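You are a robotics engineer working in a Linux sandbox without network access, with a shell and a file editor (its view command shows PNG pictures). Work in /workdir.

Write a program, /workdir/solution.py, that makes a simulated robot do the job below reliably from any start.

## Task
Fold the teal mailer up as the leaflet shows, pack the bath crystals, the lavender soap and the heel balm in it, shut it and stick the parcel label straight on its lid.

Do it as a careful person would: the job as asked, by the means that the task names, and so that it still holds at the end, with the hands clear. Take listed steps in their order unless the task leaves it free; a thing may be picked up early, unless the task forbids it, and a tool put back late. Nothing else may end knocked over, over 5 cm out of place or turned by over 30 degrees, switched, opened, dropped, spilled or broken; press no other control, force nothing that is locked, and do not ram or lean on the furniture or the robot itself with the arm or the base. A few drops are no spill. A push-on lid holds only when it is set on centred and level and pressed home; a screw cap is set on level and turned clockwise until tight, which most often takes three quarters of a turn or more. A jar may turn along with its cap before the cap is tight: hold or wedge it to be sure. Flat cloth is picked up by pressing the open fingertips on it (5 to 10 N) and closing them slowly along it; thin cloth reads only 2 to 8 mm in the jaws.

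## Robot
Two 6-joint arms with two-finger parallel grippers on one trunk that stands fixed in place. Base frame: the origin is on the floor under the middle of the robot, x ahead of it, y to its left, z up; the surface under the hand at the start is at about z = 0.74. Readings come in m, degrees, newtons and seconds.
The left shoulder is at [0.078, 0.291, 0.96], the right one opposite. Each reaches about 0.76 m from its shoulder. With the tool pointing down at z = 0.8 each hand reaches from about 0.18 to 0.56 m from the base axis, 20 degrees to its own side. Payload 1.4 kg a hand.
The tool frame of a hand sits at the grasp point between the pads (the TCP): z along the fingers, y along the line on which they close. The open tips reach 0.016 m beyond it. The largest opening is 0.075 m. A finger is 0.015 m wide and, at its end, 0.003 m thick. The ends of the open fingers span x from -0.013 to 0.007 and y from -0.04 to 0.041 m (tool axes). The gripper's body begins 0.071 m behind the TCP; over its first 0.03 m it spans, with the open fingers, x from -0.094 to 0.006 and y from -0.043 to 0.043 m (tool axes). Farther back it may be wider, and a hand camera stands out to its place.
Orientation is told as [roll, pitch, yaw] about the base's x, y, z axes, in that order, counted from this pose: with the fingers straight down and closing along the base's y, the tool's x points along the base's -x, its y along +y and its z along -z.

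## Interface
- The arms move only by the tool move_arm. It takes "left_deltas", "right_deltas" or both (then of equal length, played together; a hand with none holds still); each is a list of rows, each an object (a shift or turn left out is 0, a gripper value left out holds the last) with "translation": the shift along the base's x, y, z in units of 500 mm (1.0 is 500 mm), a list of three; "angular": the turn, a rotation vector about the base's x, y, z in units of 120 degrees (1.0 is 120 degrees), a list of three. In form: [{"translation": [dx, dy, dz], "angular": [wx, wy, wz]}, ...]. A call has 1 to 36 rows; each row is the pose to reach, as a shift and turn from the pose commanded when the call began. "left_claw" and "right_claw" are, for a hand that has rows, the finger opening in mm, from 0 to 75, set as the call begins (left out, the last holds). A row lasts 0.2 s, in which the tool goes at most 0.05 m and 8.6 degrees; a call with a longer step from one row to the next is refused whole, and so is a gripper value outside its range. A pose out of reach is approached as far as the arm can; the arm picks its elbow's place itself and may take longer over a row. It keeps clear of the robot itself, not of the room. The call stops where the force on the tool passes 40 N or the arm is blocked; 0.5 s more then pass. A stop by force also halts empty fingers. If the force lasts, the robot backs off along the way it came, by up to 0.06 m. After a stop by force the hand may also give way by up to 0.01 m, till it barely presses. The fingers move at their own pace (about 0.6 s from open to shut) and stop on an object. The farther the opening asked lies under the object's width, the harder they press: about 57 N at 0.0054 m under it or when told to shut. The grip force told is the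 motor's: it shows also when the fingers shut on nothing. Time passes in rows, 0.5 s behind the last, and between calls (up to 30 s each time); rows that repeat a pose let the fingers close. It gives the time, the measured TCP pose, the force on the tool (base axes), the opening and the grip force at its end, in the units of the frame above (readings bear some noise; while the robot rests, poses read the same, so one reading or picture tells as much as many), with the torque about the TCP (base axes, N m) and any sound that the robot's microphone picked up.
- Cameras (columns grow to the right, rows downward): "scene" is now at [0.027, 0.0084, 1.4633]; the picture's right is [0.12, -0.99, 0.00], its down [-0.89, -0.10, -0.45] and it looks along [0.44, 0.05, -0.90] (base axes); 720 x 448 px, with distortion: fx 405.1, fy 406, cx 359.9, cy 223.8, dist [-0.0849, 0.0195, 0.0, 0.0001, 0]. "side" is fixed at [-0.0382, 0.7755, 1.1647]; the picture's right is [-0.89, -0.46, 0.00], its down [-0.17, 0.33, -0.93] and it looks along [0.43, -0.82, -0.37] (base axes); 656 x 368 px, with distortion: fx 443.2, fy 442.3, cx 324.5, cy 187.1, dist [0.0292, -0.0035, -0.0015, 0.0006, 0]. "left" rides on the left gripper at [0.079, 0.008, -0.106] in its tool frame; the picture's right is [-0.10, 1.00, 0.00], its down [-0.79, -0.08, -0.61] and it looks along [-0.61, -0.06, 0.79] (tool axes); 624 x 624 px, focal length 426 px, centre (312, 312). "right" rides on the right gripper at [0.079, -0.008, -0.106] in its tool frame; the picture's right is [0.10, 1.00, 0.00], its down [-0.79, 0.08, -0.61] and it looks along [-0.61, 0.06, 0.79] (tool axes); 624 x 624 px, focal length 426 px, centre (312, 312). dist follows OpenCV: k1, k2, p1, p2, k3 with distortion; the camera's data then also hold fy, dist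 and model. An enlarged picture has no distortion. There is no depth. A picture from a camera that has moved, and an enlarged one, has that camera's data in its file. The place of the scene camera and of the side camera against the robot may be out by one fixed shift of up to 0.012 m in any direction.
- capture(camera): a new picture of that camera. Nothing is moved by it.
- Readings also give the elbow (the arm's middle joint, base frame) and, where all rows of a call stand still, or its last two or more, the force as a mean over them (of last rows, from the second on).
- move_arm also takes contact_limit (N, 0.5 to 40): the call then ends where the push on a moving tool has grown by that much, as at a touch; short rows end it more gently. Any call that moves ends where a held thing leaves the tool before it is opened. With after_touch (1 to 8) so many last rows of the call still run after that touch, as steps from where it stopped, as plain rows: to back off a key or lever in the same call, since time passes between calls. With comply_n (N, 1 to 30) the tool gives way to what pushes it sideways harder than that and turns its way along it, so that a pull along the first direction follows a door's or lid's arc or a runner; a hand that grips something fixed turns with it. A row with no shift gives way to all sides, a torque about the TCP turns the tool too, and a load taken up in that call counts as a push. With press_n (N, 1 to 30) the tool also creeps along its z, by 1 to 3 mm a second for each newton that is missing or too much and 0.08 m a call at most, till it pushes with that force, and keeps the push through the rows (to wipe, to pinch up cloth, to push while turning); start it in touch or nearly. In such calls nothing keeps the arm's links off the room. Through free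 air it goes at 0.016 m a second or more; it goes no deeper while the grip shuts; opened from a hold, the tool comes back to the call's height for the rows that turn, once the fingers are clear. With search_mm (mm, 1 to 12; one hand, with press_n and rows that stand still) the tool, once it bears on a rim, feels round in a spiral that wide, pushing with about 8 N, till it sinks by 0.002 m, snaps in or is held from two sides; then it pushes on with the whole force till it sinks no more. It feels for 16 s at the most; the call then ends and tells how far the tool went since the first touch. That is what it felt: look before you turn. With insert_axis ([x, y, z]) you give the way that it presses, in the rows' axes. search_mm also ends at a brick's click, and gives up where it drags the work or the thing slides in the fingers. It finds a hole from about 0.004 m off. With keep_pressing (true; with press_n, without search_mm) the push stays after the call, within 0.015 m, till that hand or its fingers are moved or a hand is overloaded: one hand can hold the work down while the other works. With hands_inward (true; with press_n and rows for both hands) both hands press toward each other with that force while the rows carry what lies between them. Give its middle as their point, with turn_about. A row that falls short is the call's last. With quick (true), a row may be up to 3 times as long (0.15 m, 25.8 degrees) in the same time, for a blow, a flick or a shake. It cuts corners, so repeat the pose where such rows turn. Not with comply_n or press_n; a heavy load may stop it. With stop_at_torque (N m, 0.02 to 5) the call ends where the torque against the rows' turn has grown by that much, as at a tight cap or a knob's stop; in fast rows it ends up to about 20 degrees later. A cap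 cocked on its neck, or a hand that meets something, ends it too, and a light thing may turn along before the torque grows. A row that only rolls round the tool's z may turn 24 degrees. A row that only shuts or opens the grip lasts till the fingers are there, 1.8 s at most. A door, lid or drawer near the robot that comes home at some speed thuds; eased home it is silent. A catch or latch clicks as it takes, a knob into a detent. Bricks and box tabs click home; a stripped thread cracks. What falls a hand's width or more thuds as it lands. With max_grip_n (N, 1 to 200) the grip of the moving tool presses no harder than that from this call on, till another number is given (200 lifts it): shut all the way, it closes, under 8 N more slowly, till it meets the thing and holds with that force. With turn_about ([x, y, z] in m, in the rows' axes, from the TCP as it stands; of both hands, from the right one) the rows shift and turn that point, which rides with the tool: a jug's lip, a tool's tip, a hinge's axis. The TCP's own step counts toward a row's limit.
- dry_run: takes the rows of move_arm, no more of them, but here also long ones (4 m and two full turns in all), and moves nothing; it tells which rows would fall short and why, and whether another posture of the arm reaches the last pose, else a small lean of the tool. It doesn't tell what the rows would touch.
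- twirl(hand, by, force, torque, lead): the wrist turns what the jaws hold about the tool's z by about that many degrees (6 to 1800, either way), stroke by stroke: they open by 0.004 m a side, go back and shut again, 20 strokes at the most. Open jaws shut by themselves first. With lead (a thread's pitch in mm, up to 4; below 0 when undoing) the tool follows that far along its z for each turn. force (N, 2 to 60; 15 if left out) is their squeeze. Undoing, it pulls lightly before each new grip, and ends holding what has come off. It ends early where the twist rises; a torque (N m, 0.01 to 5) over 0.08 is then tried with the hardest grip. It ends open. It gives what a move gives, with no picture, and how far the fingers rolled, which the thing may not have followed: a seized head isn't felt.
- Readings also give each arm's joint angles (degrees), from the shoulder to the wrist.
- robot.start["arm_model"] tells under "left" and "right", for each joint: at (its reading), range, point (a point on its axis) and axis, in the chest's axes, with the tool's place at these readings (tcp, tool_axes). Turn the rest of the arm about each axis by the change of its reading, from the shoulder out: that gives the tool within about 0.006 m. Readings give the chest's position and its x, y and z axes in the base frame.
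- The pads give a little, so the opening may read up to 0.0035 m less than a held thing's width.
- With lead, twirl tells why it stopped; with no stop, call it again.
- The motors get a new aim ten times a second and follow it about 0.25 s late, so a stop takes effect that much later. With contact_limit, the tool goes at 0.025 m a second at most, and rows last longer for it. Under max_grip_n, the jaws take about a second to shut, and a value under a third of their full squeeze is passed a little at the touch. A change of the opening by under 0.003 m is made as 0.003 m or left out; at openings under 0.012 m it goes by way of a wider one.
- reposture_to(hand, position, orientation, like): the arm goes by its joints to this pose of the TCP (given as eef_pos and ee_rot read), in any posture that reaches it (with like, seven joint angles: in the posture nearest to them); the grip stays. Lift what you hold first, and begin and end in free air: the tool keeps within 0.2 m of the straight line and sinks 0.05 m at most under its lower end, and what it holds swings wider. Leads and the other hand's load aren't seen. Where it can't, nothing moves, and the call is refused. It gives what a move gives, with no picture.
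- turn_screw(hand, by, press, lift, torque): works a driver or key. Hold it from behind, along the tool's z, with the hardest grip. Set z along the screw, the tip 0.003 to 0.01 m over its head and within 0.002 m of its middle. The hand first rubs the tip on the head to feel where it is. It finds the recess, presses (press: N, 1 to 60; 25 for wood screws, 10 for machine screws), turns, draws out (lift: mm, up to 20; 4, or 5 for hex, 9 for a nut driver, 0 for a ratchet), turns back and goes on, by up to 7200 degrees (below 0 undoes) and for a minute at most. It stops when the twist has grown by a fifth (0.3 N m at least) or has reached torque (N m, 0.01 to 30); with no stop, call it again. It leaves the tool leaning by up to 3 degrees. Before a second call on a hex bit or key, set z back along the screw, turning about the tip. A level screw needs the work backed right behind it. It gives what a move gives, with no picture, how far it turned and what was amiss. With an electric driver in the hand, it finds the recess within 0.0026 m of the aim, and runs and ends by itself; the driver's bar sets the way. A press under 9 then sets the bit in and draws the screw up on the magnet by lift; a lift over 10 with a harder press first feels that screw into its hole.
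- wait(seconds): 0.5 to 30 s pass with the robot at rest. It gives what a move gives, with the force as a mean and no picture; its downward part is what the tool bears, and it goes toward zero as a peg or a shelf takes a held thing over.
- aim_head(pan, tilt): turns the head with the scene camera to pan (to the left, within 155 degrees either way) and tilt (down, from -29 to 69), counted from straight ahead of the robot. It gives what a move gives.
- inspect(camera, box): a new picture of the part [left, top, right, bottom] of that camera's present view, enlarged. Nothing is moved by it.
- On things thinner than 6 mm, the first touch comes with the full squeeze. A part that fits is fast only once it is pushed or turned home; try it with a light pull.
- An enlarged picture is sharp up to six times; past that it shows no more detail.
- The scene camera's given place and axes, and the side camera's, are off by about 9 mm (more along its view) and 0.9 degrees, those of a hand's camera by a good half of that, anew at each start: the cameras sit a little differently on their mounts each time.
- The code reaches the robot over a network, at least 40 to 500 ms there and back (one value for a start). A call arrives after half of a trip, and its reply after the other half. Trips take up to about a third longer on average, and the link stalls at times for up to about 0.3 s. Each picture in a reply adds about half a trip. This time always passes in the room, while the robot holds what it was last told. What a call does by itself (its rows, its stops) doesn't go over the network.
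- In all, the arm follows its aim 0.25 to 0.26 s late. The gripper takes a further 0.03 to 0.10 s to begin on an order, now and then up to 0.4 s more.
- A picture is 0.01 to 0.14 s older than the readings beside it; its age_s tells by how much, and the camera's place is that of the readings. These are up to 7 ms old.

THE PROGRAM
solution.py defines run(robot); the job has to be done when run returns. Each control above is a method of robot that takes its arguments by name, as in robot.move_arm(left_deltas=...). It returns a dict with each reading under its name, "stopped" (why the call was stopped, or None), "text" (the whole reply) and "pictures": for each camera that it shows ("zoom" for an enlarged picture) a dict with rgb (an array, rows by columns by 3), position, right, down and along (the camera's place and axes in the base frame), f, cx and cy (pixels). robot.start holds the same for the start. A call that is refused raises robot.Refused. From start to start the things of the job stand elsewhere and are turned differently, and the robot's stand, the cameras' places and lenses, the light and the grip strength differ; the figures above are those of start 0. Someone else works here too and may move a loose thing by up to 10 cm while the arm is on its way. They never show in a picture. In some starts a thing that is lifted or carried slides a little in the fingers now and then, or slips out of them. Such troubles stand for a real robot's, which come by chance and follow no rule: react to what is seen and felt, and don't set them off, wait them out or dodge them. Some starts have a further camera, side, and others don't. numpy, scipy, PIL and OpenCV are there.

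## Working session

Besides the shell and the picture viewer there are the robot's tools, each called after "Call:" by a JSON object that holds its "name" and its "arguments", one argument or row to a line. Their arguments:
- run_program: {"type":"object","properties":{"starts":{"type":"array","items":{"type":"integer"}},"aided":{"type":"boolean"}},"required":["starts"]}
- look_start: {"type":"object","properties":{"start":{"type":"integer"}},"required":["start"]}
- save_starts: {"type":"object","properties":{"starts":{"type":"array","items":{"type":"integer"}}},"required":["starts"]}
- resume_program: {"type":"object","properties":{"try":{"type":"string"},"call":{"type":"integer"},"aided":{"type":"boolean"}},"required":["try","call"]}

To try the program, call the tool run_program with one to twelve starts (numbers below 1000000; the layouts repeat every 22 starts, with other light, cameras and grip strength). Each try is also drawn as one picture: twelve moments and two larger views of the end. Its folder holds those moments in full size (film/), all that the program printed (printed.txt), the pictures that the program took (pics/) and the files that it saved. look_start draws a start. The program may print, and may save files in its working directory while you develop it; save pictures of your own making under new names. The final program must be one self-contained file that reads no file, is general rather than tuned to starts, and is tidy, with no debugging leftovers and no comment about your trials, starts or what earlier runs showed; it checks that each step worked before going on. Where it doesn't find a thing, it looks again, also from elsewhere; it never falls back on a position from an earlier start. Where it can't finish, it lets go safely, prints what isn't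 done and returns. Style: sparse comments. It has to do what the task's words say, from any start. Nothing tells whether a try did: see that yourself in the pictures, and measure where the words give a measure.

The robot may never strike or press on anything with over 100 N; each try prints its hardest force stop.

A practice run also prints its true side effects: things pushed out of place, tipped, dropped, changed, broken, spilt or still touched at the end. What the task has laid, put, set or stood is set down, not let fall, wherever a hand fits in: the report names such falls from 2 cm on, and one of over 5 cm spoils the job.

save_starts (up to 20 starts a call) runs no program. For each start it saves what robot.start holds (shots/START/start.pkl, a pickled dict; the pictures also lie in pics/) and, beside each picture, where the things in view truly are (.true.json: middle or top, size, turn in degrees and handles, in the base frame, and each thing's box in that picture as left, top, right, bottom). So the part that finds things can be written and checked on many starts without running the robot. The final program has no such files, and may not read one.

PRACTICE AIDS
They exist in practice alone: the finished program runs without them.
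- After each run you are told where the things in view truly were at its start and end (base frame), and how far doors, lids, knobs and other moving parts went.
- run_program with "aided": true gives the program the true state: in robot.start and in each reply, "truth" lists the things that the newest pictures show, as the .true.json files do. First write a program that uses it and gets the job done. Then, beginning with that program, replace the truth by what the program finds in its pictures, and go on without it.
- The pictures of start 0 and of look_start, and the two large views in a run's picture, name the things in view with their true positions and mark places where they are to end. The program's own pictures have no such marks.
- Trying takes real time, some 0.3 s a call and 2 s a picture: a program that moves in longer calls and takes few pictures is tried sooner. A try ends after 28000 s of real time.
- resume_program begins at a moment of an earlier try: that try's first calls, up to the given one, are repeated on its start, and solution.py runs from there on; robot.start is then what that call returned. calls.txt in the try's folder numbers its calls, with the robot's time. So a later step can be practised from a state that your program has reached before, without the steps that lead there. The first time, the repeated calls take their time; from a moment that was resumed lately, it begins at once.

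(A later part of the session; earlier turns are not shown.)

Call:
{"name": "resume_program", "arguments": {
  "try": "067_start0",
  "call": 500,
  "aided": true
}}

```text
start 0: the program crashed; ended at 1243 s after 19 calls; force stops 0; side effects: gift box lid is still touched; picture: runs/068_start0/film.png
truly, at the start (base frame, m): teal mailer middle [0.345, 0.034, 0.741], turned -94.0 degrees; bath crystals middle [0.48, 0.276, 0.748], turned -140.0 degrees; teal mailer inside top [0.349, 0.034, 0.743], turned -94.0 degrees; lavender soap middle [0.407, 0.4, 0.748], turned 60.0 degrees; heel balm middle [0.299, -0.25, 0.748], turned -10.0 degrees; parcel label middle [0.506, -0.308, 0.815], turned -117.0 degrees; teal mailer right front ear middle [0.249, -0.081, 0.741], turned to -0.0 degrees (shut 90.0, open 0.0); teal mailer right outer wall middle [0.338, -0.096, 0.741], turned to -0.0 degrees (shut 90.0, open 0.0); teal mailer right wall top middle [0.335, -0.13, 0.741], turned to 0.0 degrees (shut 90.0, open 0.0); teal mailer front wall middle [0.255, 0.04, 0.741], turned to 0.0 degrees (shut 90.0, open 0.0); teal mailer left front ear middle [0.264, 0.161, 0.741], turned to -0.0 degrees (shut 90.0, open 0.0); teal mailer left outer wall middle [0.353, 0.164, 0.741], turned to -0.0 degrees (shut 90.0, open 0.0); teal mailer right inner wall middle [0.333, -0.165, 0.741], turned to 0.0 degrees (shut 90.0, open 0.0); teal mailer left wall top middle [0.356, 0.199, 0.741], turned to 0.0 degrees (shut 90.0, open 0.0); teal mailer left inner wall middle [0.358, 0.233, 0.741], turned to 0.0 degrees (shut 90.0, open 0.0); teal mailer right back ear middle [0.427, -0.092, 0.741], turned to 0.0 degrees (shut 90.0, open 0.0)
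truly, at the end (base frame, m): teal mailer middle [0.338, 0.021, 0.741], turned -96.0 degrees; bath crystals middle [0.48, 0.276, 0.748], turned -140.0 degrees; lavender soap middle [0.407, 0.4, 0.748], turned 60.0 degrees; heel balm middle [0.299, -0.25, 0.748], turned -10.0 degrees; parcel label middle [0.506, -0.308, 0.815], turned -117.0 degrees; teal mailer tuck flap middle [0.264, 0.029, 0.788], turned to 51.2 degrees (shut 90.0, open 0.0); teal mailer front wall middle [0.28, 0.027, 0.773], turned to 91.2 degrees (shut 90.0, open 0.0); teal mailer lid middle [0.339, 0.021, 0.807], turned to 86.4 degrees (shut 90.0, open 0.0); teal mailer left lid wing middle [0.347, 0.106, 0.784], turned to 92.5 degrees (shut 90.0, open 0.0); teal mailer left wall top middle [0.349, 0.115, 0.805], turned to 79.4 degrees (shut 90.0, open 0.0); teal mailer left inner wall middle [0.349, 0.111, 0.775], turned to 99.8 degrees (shut 90.0, open 0.0); teal mailer left outer wall middle [0.35, 0.119, 0.773], turned to 89.7 degrees (shut 90.0, open 0.0); teal mailer right lid wing middle [0.327, -0.066, 0.784], turned to 88.9 degrees (shut 90.0, open 0.0); teal mailer right wall top middle [0.328, -0.074, 0.805], turned to 88.7 degrees (shut 90.0, open 0.0); teal mailer right inner wall middle [0.328, -0.07, 0.774], turned to 90.7 degrees (shut 90.0, open 0.0); teal mailer right outer wall middle [0.327, -0.077, 0.773], turned to 89.6 degrees (shut 90.0, open 0.0)
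truly, parts that move: teal mailer right front ear turns from 90 (shut) to 0 (open) degrees: -0 at the start, -0 to -0 on the way, -0 at the end; teal mailer right outer wall turns from 90 (shut) to 0 (open) degrees: -0 at the start, -0 to 90.1 on the way, 89.6 at the end; teal mailer right wall top turns from 90 (shut) to 0 (open) degrees: 0 at the start, 0 to 89.8 on the way, 88.7 at the end; teal mailer front wall turns from 90 (shut) to 0 (open) degrees: 0 at the start, 0 to 91.2 on the way, 91.2 at the end; teal mailer left front ear turns from 90 (shut) to 0 (open) degrees: -0 at the start, -0 to -0 on the way, -0 at the end; teal mailer left outer wall turns from 90 (shut) to 0 (open) degrees: -0 at the start, -0 to 89.7 on the way, 89.7 at the end; teal mailer right inner wall turns from 90 (shut) to 0 (open) degrees: 0 at the start, 0 to 90.7 on the way, 90.7 at the end; teal mailer left wall top turns from 90 (shut) to 0 (open) degrees: 0 at the start, 0 to 79.4 on the way, 79.4 at the end
,115 F1,-0,3 w52.1  (352,20,-6.0) lid=63 tuck=69 wingL=92 wingR=88
509 l -24,6,112 at -23,6,110 F1,-1,2 w52.1  (353,20,-6.0) lid=64 tuck=69 wingL=92 wingR=88
510 l -23,6,109 at -21,5,110 F2,-1,1 w47.3  (352,20,-6.0) lid=63 tuck=69 wingL=92 wingR=88
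511 l -21,6,107 at -21,6,107 F2,-2,1 w42.5  (350,20,-6.0) lid=64 tuck=69 wingL=92 wingR=88
512 l -25,6,98 at -23,6,100 F2,-1,1 w42.5  (350,20,-6.0) lid=67 tuck=69 wingL=92 wingR=88
513 l -28,6,90 at -28,7,92 F1,-1,2 w42.5  (350,20,-6.0 tilt1) lid=71 tuck=69 wingL=92 wingR=89
514 l -30,6,84 at -31,7,83 F1,1,2 w45.5  (349,21,-5.0 tilt1) lid=75 tuck=69 wingL=92 wingR=89
515 l -46,6,84 at -47,8,80 F-1,2,1 w74.6  (339,20,-7.0) lid=76 tuck=69 wingL=92 wingR=89
516 l -49,6,76 at -51,9,72 F1,-0,3 w74.6  (338,21,-7.0) lid=81 tuck=69 wingL=92 wingR=89
517 l -51,6,67 at -53,9,65 F0,2,4 w74.6  (338,21,-7.0) lid=84 tuck=63 wingL=92 wingR=89
518 l -51,6,60 at -52,8,62 F-2,3,10 w74.6  (338,21,-6.0) lid=86 tuck=56 wingL=92 wingR=89
519 l -51,6,57 at -51,8,61 F-2,2,12 w74.6  (338,21,-6.0) lid=86 tuck=51 wingL=92 wingR=89 left hand out of reach, approached as far as the arm can: row 2 (row 2: the arm would meet the robot's body; short by 0.003 m and 0.0 degrees)
Traceback (most recent call last):
  File "solution.py", line 1015, in run
    job.shut(1)
    ~~~~~~~~^^^
  File "solution.py", line 943, in shut
    arm.follow([wedge(lid, rest + 10) for lid in np.linspace(start, 51, 5)] +
    ~~~~~~~~~~^^^^^^^^^^^^^^^^^^^^^^^^^^^^^^^^^^^^^^^^^^^^^^^^^^^^^^^^^^^^^^^
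  File "solution.py", line 497, in follow
    self.link.follow({self: stops}, most)
    ~~~~~~~~~~~~~~~~^^^^^^^^^^^^^^^^^^^^^
  File "solution.py", line 348, in follow
    raise Trouble(f'the arm was stopped: {stop}')
<run_path>.Trouble: the arm was stopped: out of reach
```

```bash
cd /workdir; cat runs/068_start0/printed.txt | cut -c1-220
```

```text
track (314,25,0.5) lid=24 tuck=71 wingL=94 wingR=89 0.794
502 l -2,6,200 at 0,6,200 F-1,3,-1 w34.8  (314,25,0.0) lid=24 tuck=69 wingL=92 wingR=88
503 l -2,6,182 at -2,4,184 F0,1,1 w34.8  (314,25,0.0) lid=24 tuck=69 wingL=92 wingR=88
504 l -1,6,165 at -6,8,165 F-2,-0,4 w34.5  (315,25,0.0 tilt9) lid=40 tuck=69 wingL=92 wingR=88
505 l -11,6,155 at -17,7,158 F-0,-0,5 w38.5  (315,25,0.0 tilt9) lid=45 tuck=69 wingL=92 wingR=88
506 l -19,6,144 at -18,6,145 F0,-1,2 w41.4  (342,22,-5.0) lid=47 tuck=69 wingL=92 wingR=88
507 l -25,6,131 at -27,6,131 F0,0,2 w46.2  (347,21,-5.0) lid=55 tuck=69 wingL=92 wingR=88
508 l -28,6,118 at -27,5,115 F1,-0,3 w52.1  (352,20,-6.0) lid=63 tuck=69 wingL=92 wingR=88
509 l -24,6,112 at -23,6,110 F1,-1,2 w52.1  (353,20,-6.0) lid=64 tuck=69 wingL=92 wingR=88
510 l -23,6,109 at -21,5,110 F2,-1,1 w47.3  (352,20,-6.0) lid=63 tuck=69 wingL=92 wingR=88
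511 l -21,6,107 at -21,6,107 F2,-2,1 w42.5  (350,20,-6.0) lid=64 tuck=69 wingL=92 wingR=88
512 l -25,6,98 at -23,6,100 F2,-1,1 w42.5  (350,20,-6.0) lid=67 tuck=69 wingL=92 wingR=88
513 l -28,6,90 at -28,7,92 F1,-1,2 w42.5  (350,20,-6.0 tilt1) lid=71 tuck=69 wingL=92 wingR=89
514 l -30,6,84 at -31,7,83 F1,1,2 w45.5  (349,21,-5.0 tilt1) lid=75 tuck=69 wingL=92 wingR=89
515 l -46,6,84 at -47,8,80 F-1,2,1 w74.6  (339,20,-7.0) lid=76 tuck=69 wingL=92 wingR=89
516 l -49,6,76 at -51,9,72 F1,-0,3 w74.6  (338,21,-7.0) lid=81 tuck=69 wingL=92 wingR=89
517 l -51,6,67 at -53,9,65 F0,2,4 w74.6  (338,21,-7.0) lid=84 tuck=63 wingL=92 wingR=89
518 l -51,6,60 at -52,8,62 F-2,3,10 w74.6  (338,21,-6.0) lid=86 tuck=56 wingL=92 wingR=89
519 l -51,6,57 at -51,8,61 F-2,2,12 w74.6  (338,21,-6.0) lid=86 tuck=51 wingL=92 wingR=89 left hand out of reach, approached as far as the arm can: row 2 (row 2: the arm would meet the robot's body; short by 0.003 m and 
Traceback (most recent call last):
  File "solution.py", line 1015, in run
    job.shut(1)
    ~~~~~~~~^^^
  File "solution.py", line 943, in shut
    arm.follow([wedge(lid, rest + 10) for lid in np.linspace(start, 51, 5)] +
    ~~~~~~~~~~^^^^^^^^^^^^^^^^^^^^^^^^^^^^^^^^^^^^^^^^^^^^^^^^^^^^^^^^^^^^^^^
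  File "solution.py", line 497, in follow
    self.link.follow({self: stops}, most)
    ~~~~~~~~~~~~~~~~^^^^^^^^^^^^^^^^^^^^^
  File "solution.py", line 348, in follow
    raise Trouble(f'the arm was stopped: {stop}')
<run_path>.Trouble: the arm was stopped: out of reach
```

View /workdir/runs/068_start0/film.png

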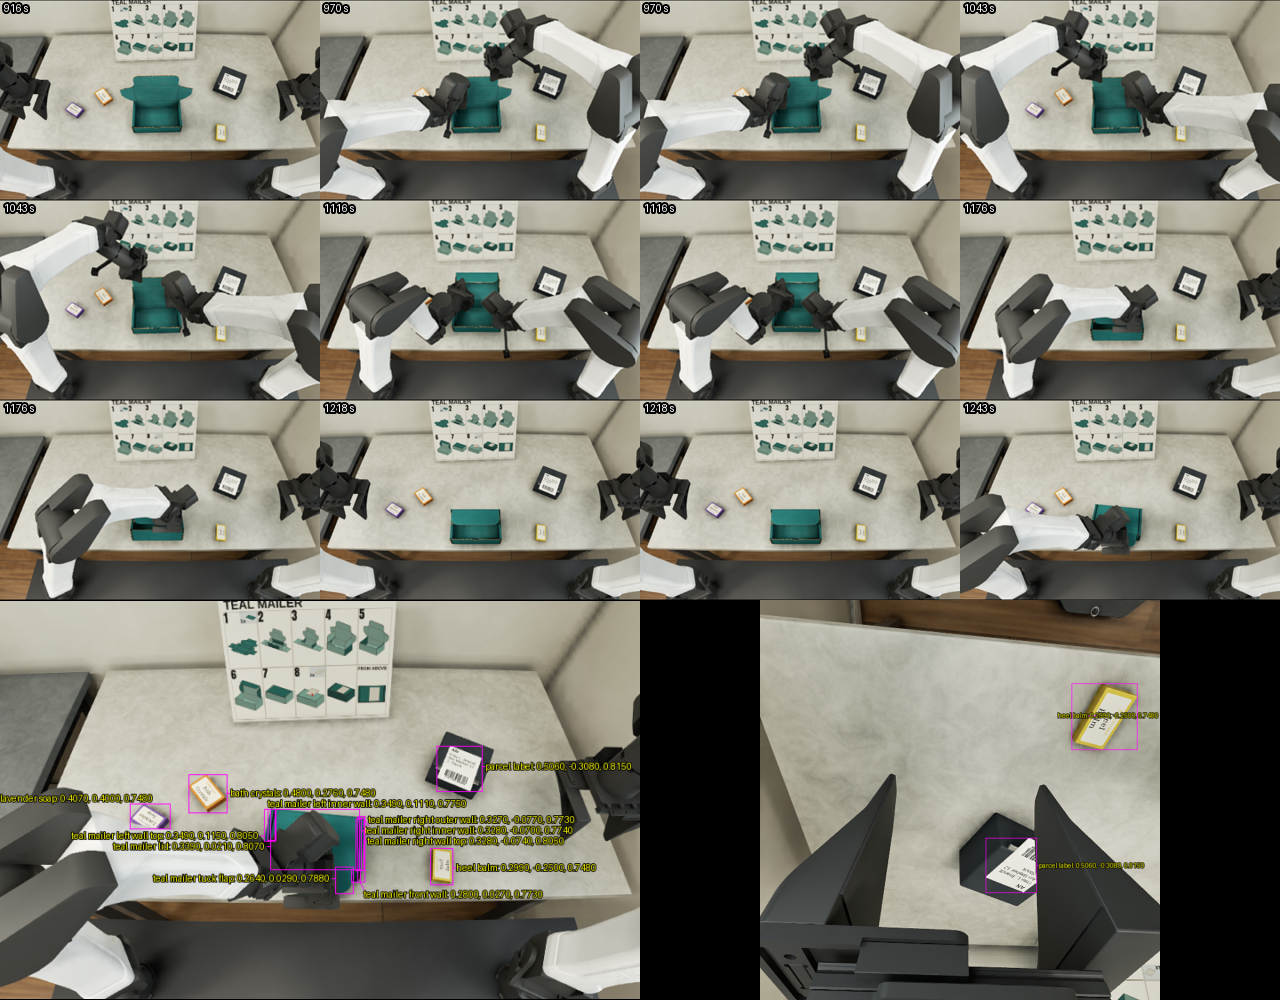

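```bash
cd /workdir; cat src/10_base.py src/20_blank.py src/40_arm.py
```

```text
"""Fold a card mailer, pack three cartons in it, shut it and stick the parcel label on its lid."""
import re

import cv2
import numpy as np
from numpy import cos, degrees, radians, sin
from numpy.linalg import norm
from scipy import ndimage, optimize
from scipy.spatial.transform import Rotation

TABLE = 0.74
CARD = 0.0028
UP = np.array([0, 0, 1.0])
SIDES = {1: 'L', -1: 'R'}


class Trouble(Exception):
    """A step did not go as it should."""


class OutOfReach(Trouble):
    pass


def vec(*values):
    return np.array(values, float)


def unit(v):
    return np.asarray(v, float) / norm(v)


def turn(w):
    """Rotation matrix of a rotation vector."""
    a = np.sqrt(w[0] ** 2 + w[1] ** 2 + w[2] ** 2) + 1e-12
    K = np.array([[0, -w[2], w[1]], [w[2], 0, -w[0]], [-w[1], w[0], 0]]) / a
    return np.eye(3) + sin(a) * K + (1 - cos(a)) * K @ K


def rotvec(R):
    return Rotation.from_matrix(R).as_rotvec()


def yawed(angle):
    return turn(UP * radians(angle))


def wrapped(angle, period=360):
    return (angle + period / 2) % period - period / 2


def tool_axes(along, camera_side):
    z = unit(along)
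    x = unit(camera_side - z * np.dot(camera_side, z))
    return np.c_[x, np.cross(z, x), z]


def grip_axes(yaw=0, forward=0, left=0):
    """Fingers down and turned by yaw, then the tips swung forward and to the left (degrees)."""
    return turn(radians([left, -forward, 0])) @ yawed(yaw) @ np.diag([-1.0, 1, -1])


def mirrored(half):
    return half + [(u, -v) for u, v in half[::-1]]


def blank_panels():
    """Parent, point on the crease, crease axis and outline of each panel; u runs forward, v left."""
    ear = [(61, 95), (62, 145), (65, 149), (104, 149), (118, 123), (120, 95)]
    wing = [(124, 87.3), (127, 100), (133, 111), (143, 122), (157, 132), (171, 140.3), (210, 140.3), (228, 87.3)]
    panels = {
        'base': (None, (0, 0), (0, 0), mirrored([(-59, 98), (59, 98)])),
        'front': ('base', (-59, 0), (0, 1), mirrored([(-111, 0), (-114, 8), (-122, 11), (-122, 95), (-59, 95)])),
        'back': ('base', (59, 0), (0, -1), mirrored([(59, 95), (122, 95)])),
        'lid': ('back', (122, 0), (0, -1), mirrored([(122, 87.3), (235.5, 87.3)])),
        'tuck': ('lid', (235.5, 0), (0, -1), mirrored([(235.5, 82), (272, 82), (281, 79.5), (288.5, 72), (291.5, 62)])),
    }
    paired = {
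        'front ear': ('front', 95, [(-u, v) for u, v in ear]),
        'back ear': ('back', 95, ear),
        'outer': ('base', 98, [(-60.3, 98), (-60.3, 161.3), (60.3, 161.3), (60.3, 98)]),
        'top': ('outer', 161.3, [(-56, 161.3), (-56, 168), (56, 168), (56, 161.3)]),
        'inner': ('top', 168, [(-56, 168), (-53, 228.5), (53, 228.5), (56, 168)]),
        'wing': ('lid', 87.3, wing),
    }
    for side, tag in SIDES.items():
        for name, (parent, crease, shape) in paired.items():
            parent = parent if parent in panels else parent + tag
            panels[name + tag] = (parent, (0, side * crease), (side, 0), [(u, side * v) for u, v in shape])
    for name, (parent, at, axis, shape) in panels.items():
        shape = np.array(shape) / 1000
        if cv2.contourArea(shape.astype(np.float32), True) < 0:
            shape = shape[::-1]
        panels[name] = (parent, vec(*at, 0) / 1000, vec(*axis, 0), shape)
    return panels


def rim_samples(shape, gap=0.004):
    points, normals = [], []
    for a, b in zip(shape, np.roll(shape, -1, 0)):
        count = int(norm(b - a) / gap)
        for k in range(count):
            points.append([*(a + (b - a) * (k + .5) / count), 0])
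            normals.append(unit([(b - a)[1], (a - b)[0], 0]))
    return np.array(points), np.array(normals)


PANELS = blank_panels()
RIMS = {name: rim_samples(panel[3]) for name, panel in PANELS.items()}


def placed(state):
    """Turn and shift of each panel, for a state of x, y, yaw and crease angles."""
    frames = {'base': (yawed(state['yaw']), vec(state['x'], state['y'], TABLE + state.get('z', 0) + CARD / 2))}
    for name, (parent, at, axis, _) in PANELS.items():
        if parent:
            R, t = frames[parent]
            fold = turn(axis * radians(state.get(name, 0)))
            frames[name] = (R @ fold, t + R @ (at - fold @ at))
    return frames


def in_polygon(shape, points):
    a, b = shape[:, None], np.roll(shape, -1, 0)[:, None]
    spans = (a[..., 1] > points[:, 1]) != (b[..., 1] > points[:, 1])
    at = a[..., 0] + (points[:, 1] - a[..., 1]) * (b[..., 0] - a[..., 0]) / (b[..., 1] - a[..., 1] + 1e-12)
    return (spans & (points[:, 0] < at)).sum(0) % 2 == 1


def ray_hits(frames, eye, points, skip=None):
    """Least fraction of the way from the eye to each point at which a panel is met."""
    best = np.full(len(points), np.inf)
    for name, (R, t) in frames.items():
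        if name != skip:
            e, d = (eye - t) @ R, (points - eye) @ R
            k = (np.sign(e[2]) * CARD / 2 - e[2]) / (d[:, 2] + 1e-12)
            hit = (k > 0) & in_polygon(PANELS[name][3], e[:2] + k[:, None] * d[:, :2])
            best = np.where(hit, np.minimum(best, k), best)
    return best


TIP = 0.016
JOINTS = [0, 1, 3, 4, 5, 6]
FRICTION_LAG = radians([.2, .7, .5, .35, .36, .4])
STIFFNESS = vec(70, 70, 70, 11, 12, 9)
NO_LOAD = np.zeros(3)


class Link:
    """The robot and its newest readings."""

    def __init__(self, robot):
        self.robot, self.last, self.arms, self.clicks = robot, robot.start, [], 0

    def call(self, name, **args):
        reply = getattr(self.robot, name)(**args)
        if 'left_joint angles' in reply:
            self.last = reply
            self.clicks += ''.join(re.findall('heard:.*', reply['text'])).count('click')
        return reply

    def play(self, plans, carrying=False, **options):
        """Run plans of (joints, load) together; tells why they were stopped, if they were."""
        arms, slips, length = list(plans), 0, max(map(len, plans.values()))
        todo = [np.array(aims) for aims in zip(*(arm.aims(arm.stretched(plan, length)) for arm, plan in plans.items()))]
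        while todo:
            steps, before = [], np.array([arm.aim for arm in arms])
            for aims in todo:
                count = int(max(arm.stride(a, b) for arm, a, b in zip(arms, before, aims))) + 1
                steps += [before + (aims - before) * k / count for k in range(1, count + 1)]
                before = aims
            rows = {arm.name + '_deltas': arm.rows([aims[k] for aims in steps[:36]]) for k, arm in enumerate(arms)}
            reply = self.call('move_arm', **rows, **options)
            stop, todo = reply['stopped'], steps[36:]
            for other in self.arms:
                if stop and other not in arms and other.load.any() and other.force() @ other.load > -.5 * other.load @ other.load:
                    other.aim = other.read()
                    other.stay()
            if stop and 'left the tool' in stop and not carrying and slips < 3:
                todo, slips = steps[min(int(re.search(r'row (\d+)|$', stop)[1] or 36), len(steps)) - 1:], slips + 1
                for arm in arms:
                    arm.aim = arm.read()
            elif stop or 'out of reach' in reply['text']:
                for arm in arms:
                    arm.resync()
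                return stop or 'out of reach'
        return None

    def push(self, paths, step=.008, opening=None, **options):
        """A move that is meant to meet something."""
        if opening is not None:
            options.update({arm.name + '_claw': float(np.clip(opening * 1000, 0, 75)) for arm in paths})
        return self.play({arm: arm.plan(path, step) for arm, path in paths.items()}, **options)

    def follow(self, courses, most=12, gain=.7):
        """Work along (point, axes, load, frame[, opening]) stops; the load that was missing turns on with the frame."""
        extra = {arm: np.zeros(3) for arm in courses}
        for stops in zip(*courses.values()):
            paths = {arm: [(p, R, load + frame @ extra[arm])] for arm, (p, R, load, frame, *_) in zip(courses, stops)}
            stop = self.push(paths, opening=(*stops[0], None)[4])
            if stop:
                raise Trouble(f'the arm was stopped: {stop}')
            for arm, (p, _, _, frame, *_) in zip(courses, stops):
                J = arm.chain(arm.goal)[2][:3]
                extra[arm] += gain * frame.T @ np.linalg.solve(J / STIFFNESS @ J.T + 1e-3 * np.eye(3), p - arm.pose()[0])
                extra[arm] *= min(1, most / (norm(extra[arm]) + 1e-9))


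class Arm:
    """One arm. Poses are those of the true fingertips; the readings differ by joint offsets."""

    def __init__(self, link, name):
        self.link, self.name, self.side = link, name, 1 if name == 'left' else -1
        model, chest = link.last['arm_model'][name], np.array(link.last['chest position'])
        self.home = radians(model['at'])[JOINTS]
        self.range = radians(model['range'])[JOINTS]
        self.points = np.array(model['point'])[JOINTS] + chest
        self.axes = np.array([unit(model['axis'][k]) for k in JOINTS])
        self.tool = Rotation.from_matrix(np.array(model['tool_axes']).T).as_matrix()
        self.tip = np.array(model['tcp']) + chest + self.tool[:, 2] * TIP
        self.offset, self.mount = np.zeros(6), np.zeros(6)
        self.resync()
        link.arms.append(self)

    def resync(self):
        self.goal, self.aim, self.drag, self.load = self.read(), self.read(), np.zeros(6), NO_LOAD

    def read(self):
        return radians(self.link.last[self.name + '_joint angles'])[JOINTS]

    def force(self):
        return np.array(self.link.last[self.name + '_ft_force'])

    def width(self):
        return self.link.last[self.name + '_gripper_width']

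    def chain(self, q):
        R, t, points, axes = np.eye(3), np.zeros(3), [], []
        for point, axis, angle in zip(self.points, self.axes, q - self.home):
            points.append(R @ point + t)
            axes.append(R @ axis)
            step = turn(axis * angle)
            R, t = R @ step, t + R @ (point - step @ point)
        tip = R @ self.tip + t
        return tip, R @ self.tool, np.vstack([np.cross(axes, tip - points).T, np.transpose(axes)])

    def pose(self, q=None):
        return self.chain((self.read() if q is None else q) + self.offset)[:2]

    def solve(self, p, R, q):
        weight, margin = vec(1, 1, 1, .2, .2, .2), radians(3)
        for _ in range(60):
            at, axes, J = self.chain(q + self.offset)
            miss = np.r_[p - at, rotvec(R @ axes.T)] * weight
            if norm(miss) < 1e-4:
                return q
            J = J * weight[:, None]
            step = J.T @ np.linalg.solve(J @ J.T + 2e-5 * np.eye(6), miss)
            q = np.clip(q + step * min(1, .4 / abs(step).max()), self.range[:, 0] + margin, self.range[:, 1] - margin)
        raise OutOfReach(f'the {self.name} hand cannot reach {np.round(p, 3)}')

    def posture(self, p, R):
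        for roll in (0, 1.5, -1.5):
            try:
                return self.solve(p, R, np.r_[self.home[:5], roll])
            except OutOfReach as error:
                failure = error
        raise failure

    def plan(self, path, step, q=None):
        """Joints and loads along straight lines through (point, axes) or (point, axes, force to push with)."""
        q = self.goal if q is None else q
        (p0, R0), load0, plan = self.pose(q), self.load, []
        for p, R, load in ((*stop, NO_LOAD)[:3] for stop in path):
            w = rotvec(R @ R0.T)
            count = int(max(norm(p - p0) / step, degrees(norm(w)) / min(5.5, step * 600), norm(load - load0) / 1.5)) + 1
            for k in np.arange(1, count + 1) / count:
                q = self.solve(p0 + (p - p0) * k, turn(w * k) @ R0, q)
                plan.append((q, load0 + (load - load0) * k))
            p0, R0, load0 = p, R, load
        return plan

    def stretched(self, plan, length):
        table = np.array([np.r_[q, load] for q, load in [(self.goal, self.load), *plan]])
        at = np.linspace(0, len(plan), length + 1)[1:]
        table = np.array([np.interp(at, range(len(table)), column) for column in table.T]).T
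        return [(row[:6], row[6:]) for row in table]

    def aims(self, plan):
        """Commands that lead the soft joints by their friction and by what they yield under the load."""
        aims = []
        for q, load in plan:
            self.drag = np.clip(self.drag + (q - self.goal) / radians(.1), -1, 1)
            self.goal, self.load = q, load
            aim = q + self.drag * FRICTION_LAG + load @ self.chain(q)[2][:3] / STIFFNESS
            aims.append(np.clip(aim, self.range[:, 0] + .01, self.range[:, 1] - .01))
        return aims

    def stride(self, a, b):
        """The way between two commands, in longest rows."""
        (p0, R0, _), (p1, R1, _) = self.chain(a), self.chain(b)
        return max(norm(p1 - p0) / .044, degrees(norm(rotvec(R1 @ R0.T))) / 8)

    def rows(self, aims):
        p0, R0, _ = self.chain(self.aim)
        rows = []
        for self.aim in aims:
            p, R, _ = self.chain(self.aim)
            shift = p - p0 - (R[:, 2] - R0[:, 2]) * TIP
            rows.append({'translation': list(shift / .5), 'angular': list(degrees(rotvec(R @ R0.T)) / 120)})
        return rows

    def play(self, plan, opening=None, **options):
        if opening is not None:
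            options[self.name + '_claw'] = float(np.clip(opening * 1000, 0, 75))
        return self.link.play({self: plan}, **options)

    def stay(self, rows=1, **options):
        return self.play([(self.goal, self.load)] * rows, **options)

    def settle(self, before, tolerance):
        """In free air: learn from the readings where the command lies, and make good the rest."""
        goal = self.goal
        for attempt in range(4):
            if norm(self.force()) > 7:
                break
            now = self.read()
            moved = (now - before) * self.drag > radians(.15)
            self.aim = np.where(moved, self.aim + .4 * (now + self.drag * FRICTION_LAG - self.aim), self.aim)
            self.aim = np.clip(self.aim, now - 1.6 * FRICTION_LAG, now + 1.6 * FRICTION_LAG)
            (p, R), (want, axes) = self.pose(), self.pose(goal)
            if attempt == 3 or norm(p - want) + .03 * norm(rotvec(R @ axes.T)) < tolerance:
                break
            before, self.goal = now, now
            self.play([(goal, NO_LOAD)])

    def free(self, plan, opening=None, tolerance=.004):
        before = self.read()
        stop = self.play(plan, opening)
        if stop:
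            raise Trouble(f'the {self.name} arm was stopped: {stop}')
        self.settle(before, tolerance)

    def line(self, *path, step=.025, opening=None, tolerance=.004):
        self.free(self.plan(path, step), opening, tolerance)

    def push(self, *path, **options):
        return self.link.push({self: path}, **options)

    def follow(self, stops, most=12):
        self.link.follow({self: stops}, most)

    def touch(self, p, R, limit=3):
        return self.push((p, R), step=.004, contact_limit=limit) is not None

    def swing(self, p, R, opening=None, tolerance=.02):
        """Go to a pose by the joints, keeping the fingertips as high as at the lower end."""
        start, end = self.goal, self.posture(p, R)
        floor = min(self.pose(start)[0][2], p[2]) - .005
        poses = [self.pose(start + (end - start) * k) for k in np.linspace(0, 1, 41)]
        size = max(max(norm(b[0] - a[0]) / .033, degrees(norm(rotvec(b[1] @ a[1].T))) / 6) for a, b in zip(poses, poses[1:]))
        plan = []
        for k in np.linspace(0, 1, int(40 * size) + 2)[1:]:
            q = start + (end - start) * k
            at, axes = self.pose(q)
            plan.append((q if at[2] >= floor else self.solve(vec(at[0], at[1], floor), axes, q), NO_LOAD))
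        self.free(plan, opening, tolerance)

    def shoot(self):
        """A picture with the camera's given pose in the tool's frame, and the readings."""
        pic, q = prepared(self.link.call('capture', camera=self.name)['pictures'][self.name]), self.read()
        (p, R, _), (eye, axes) = self.chain(q), camera_pose(pic)
        return with_pose(pic, R.T @ (eye - p), R.T @ axes), q

    def eye(self, pic, q, offset, mount):
        (p, R, _), (eye, axes) = self.chain(q + offset), camera_pose(pic)
        return p + R @ (eye + mount[:3]), R @ turn(mount[3:]) @ axes

    def look(self):
        pic, q = self.shoot()
        return with_pose(pic, *self.eye(pic, q, self.offset, self.mount))
```

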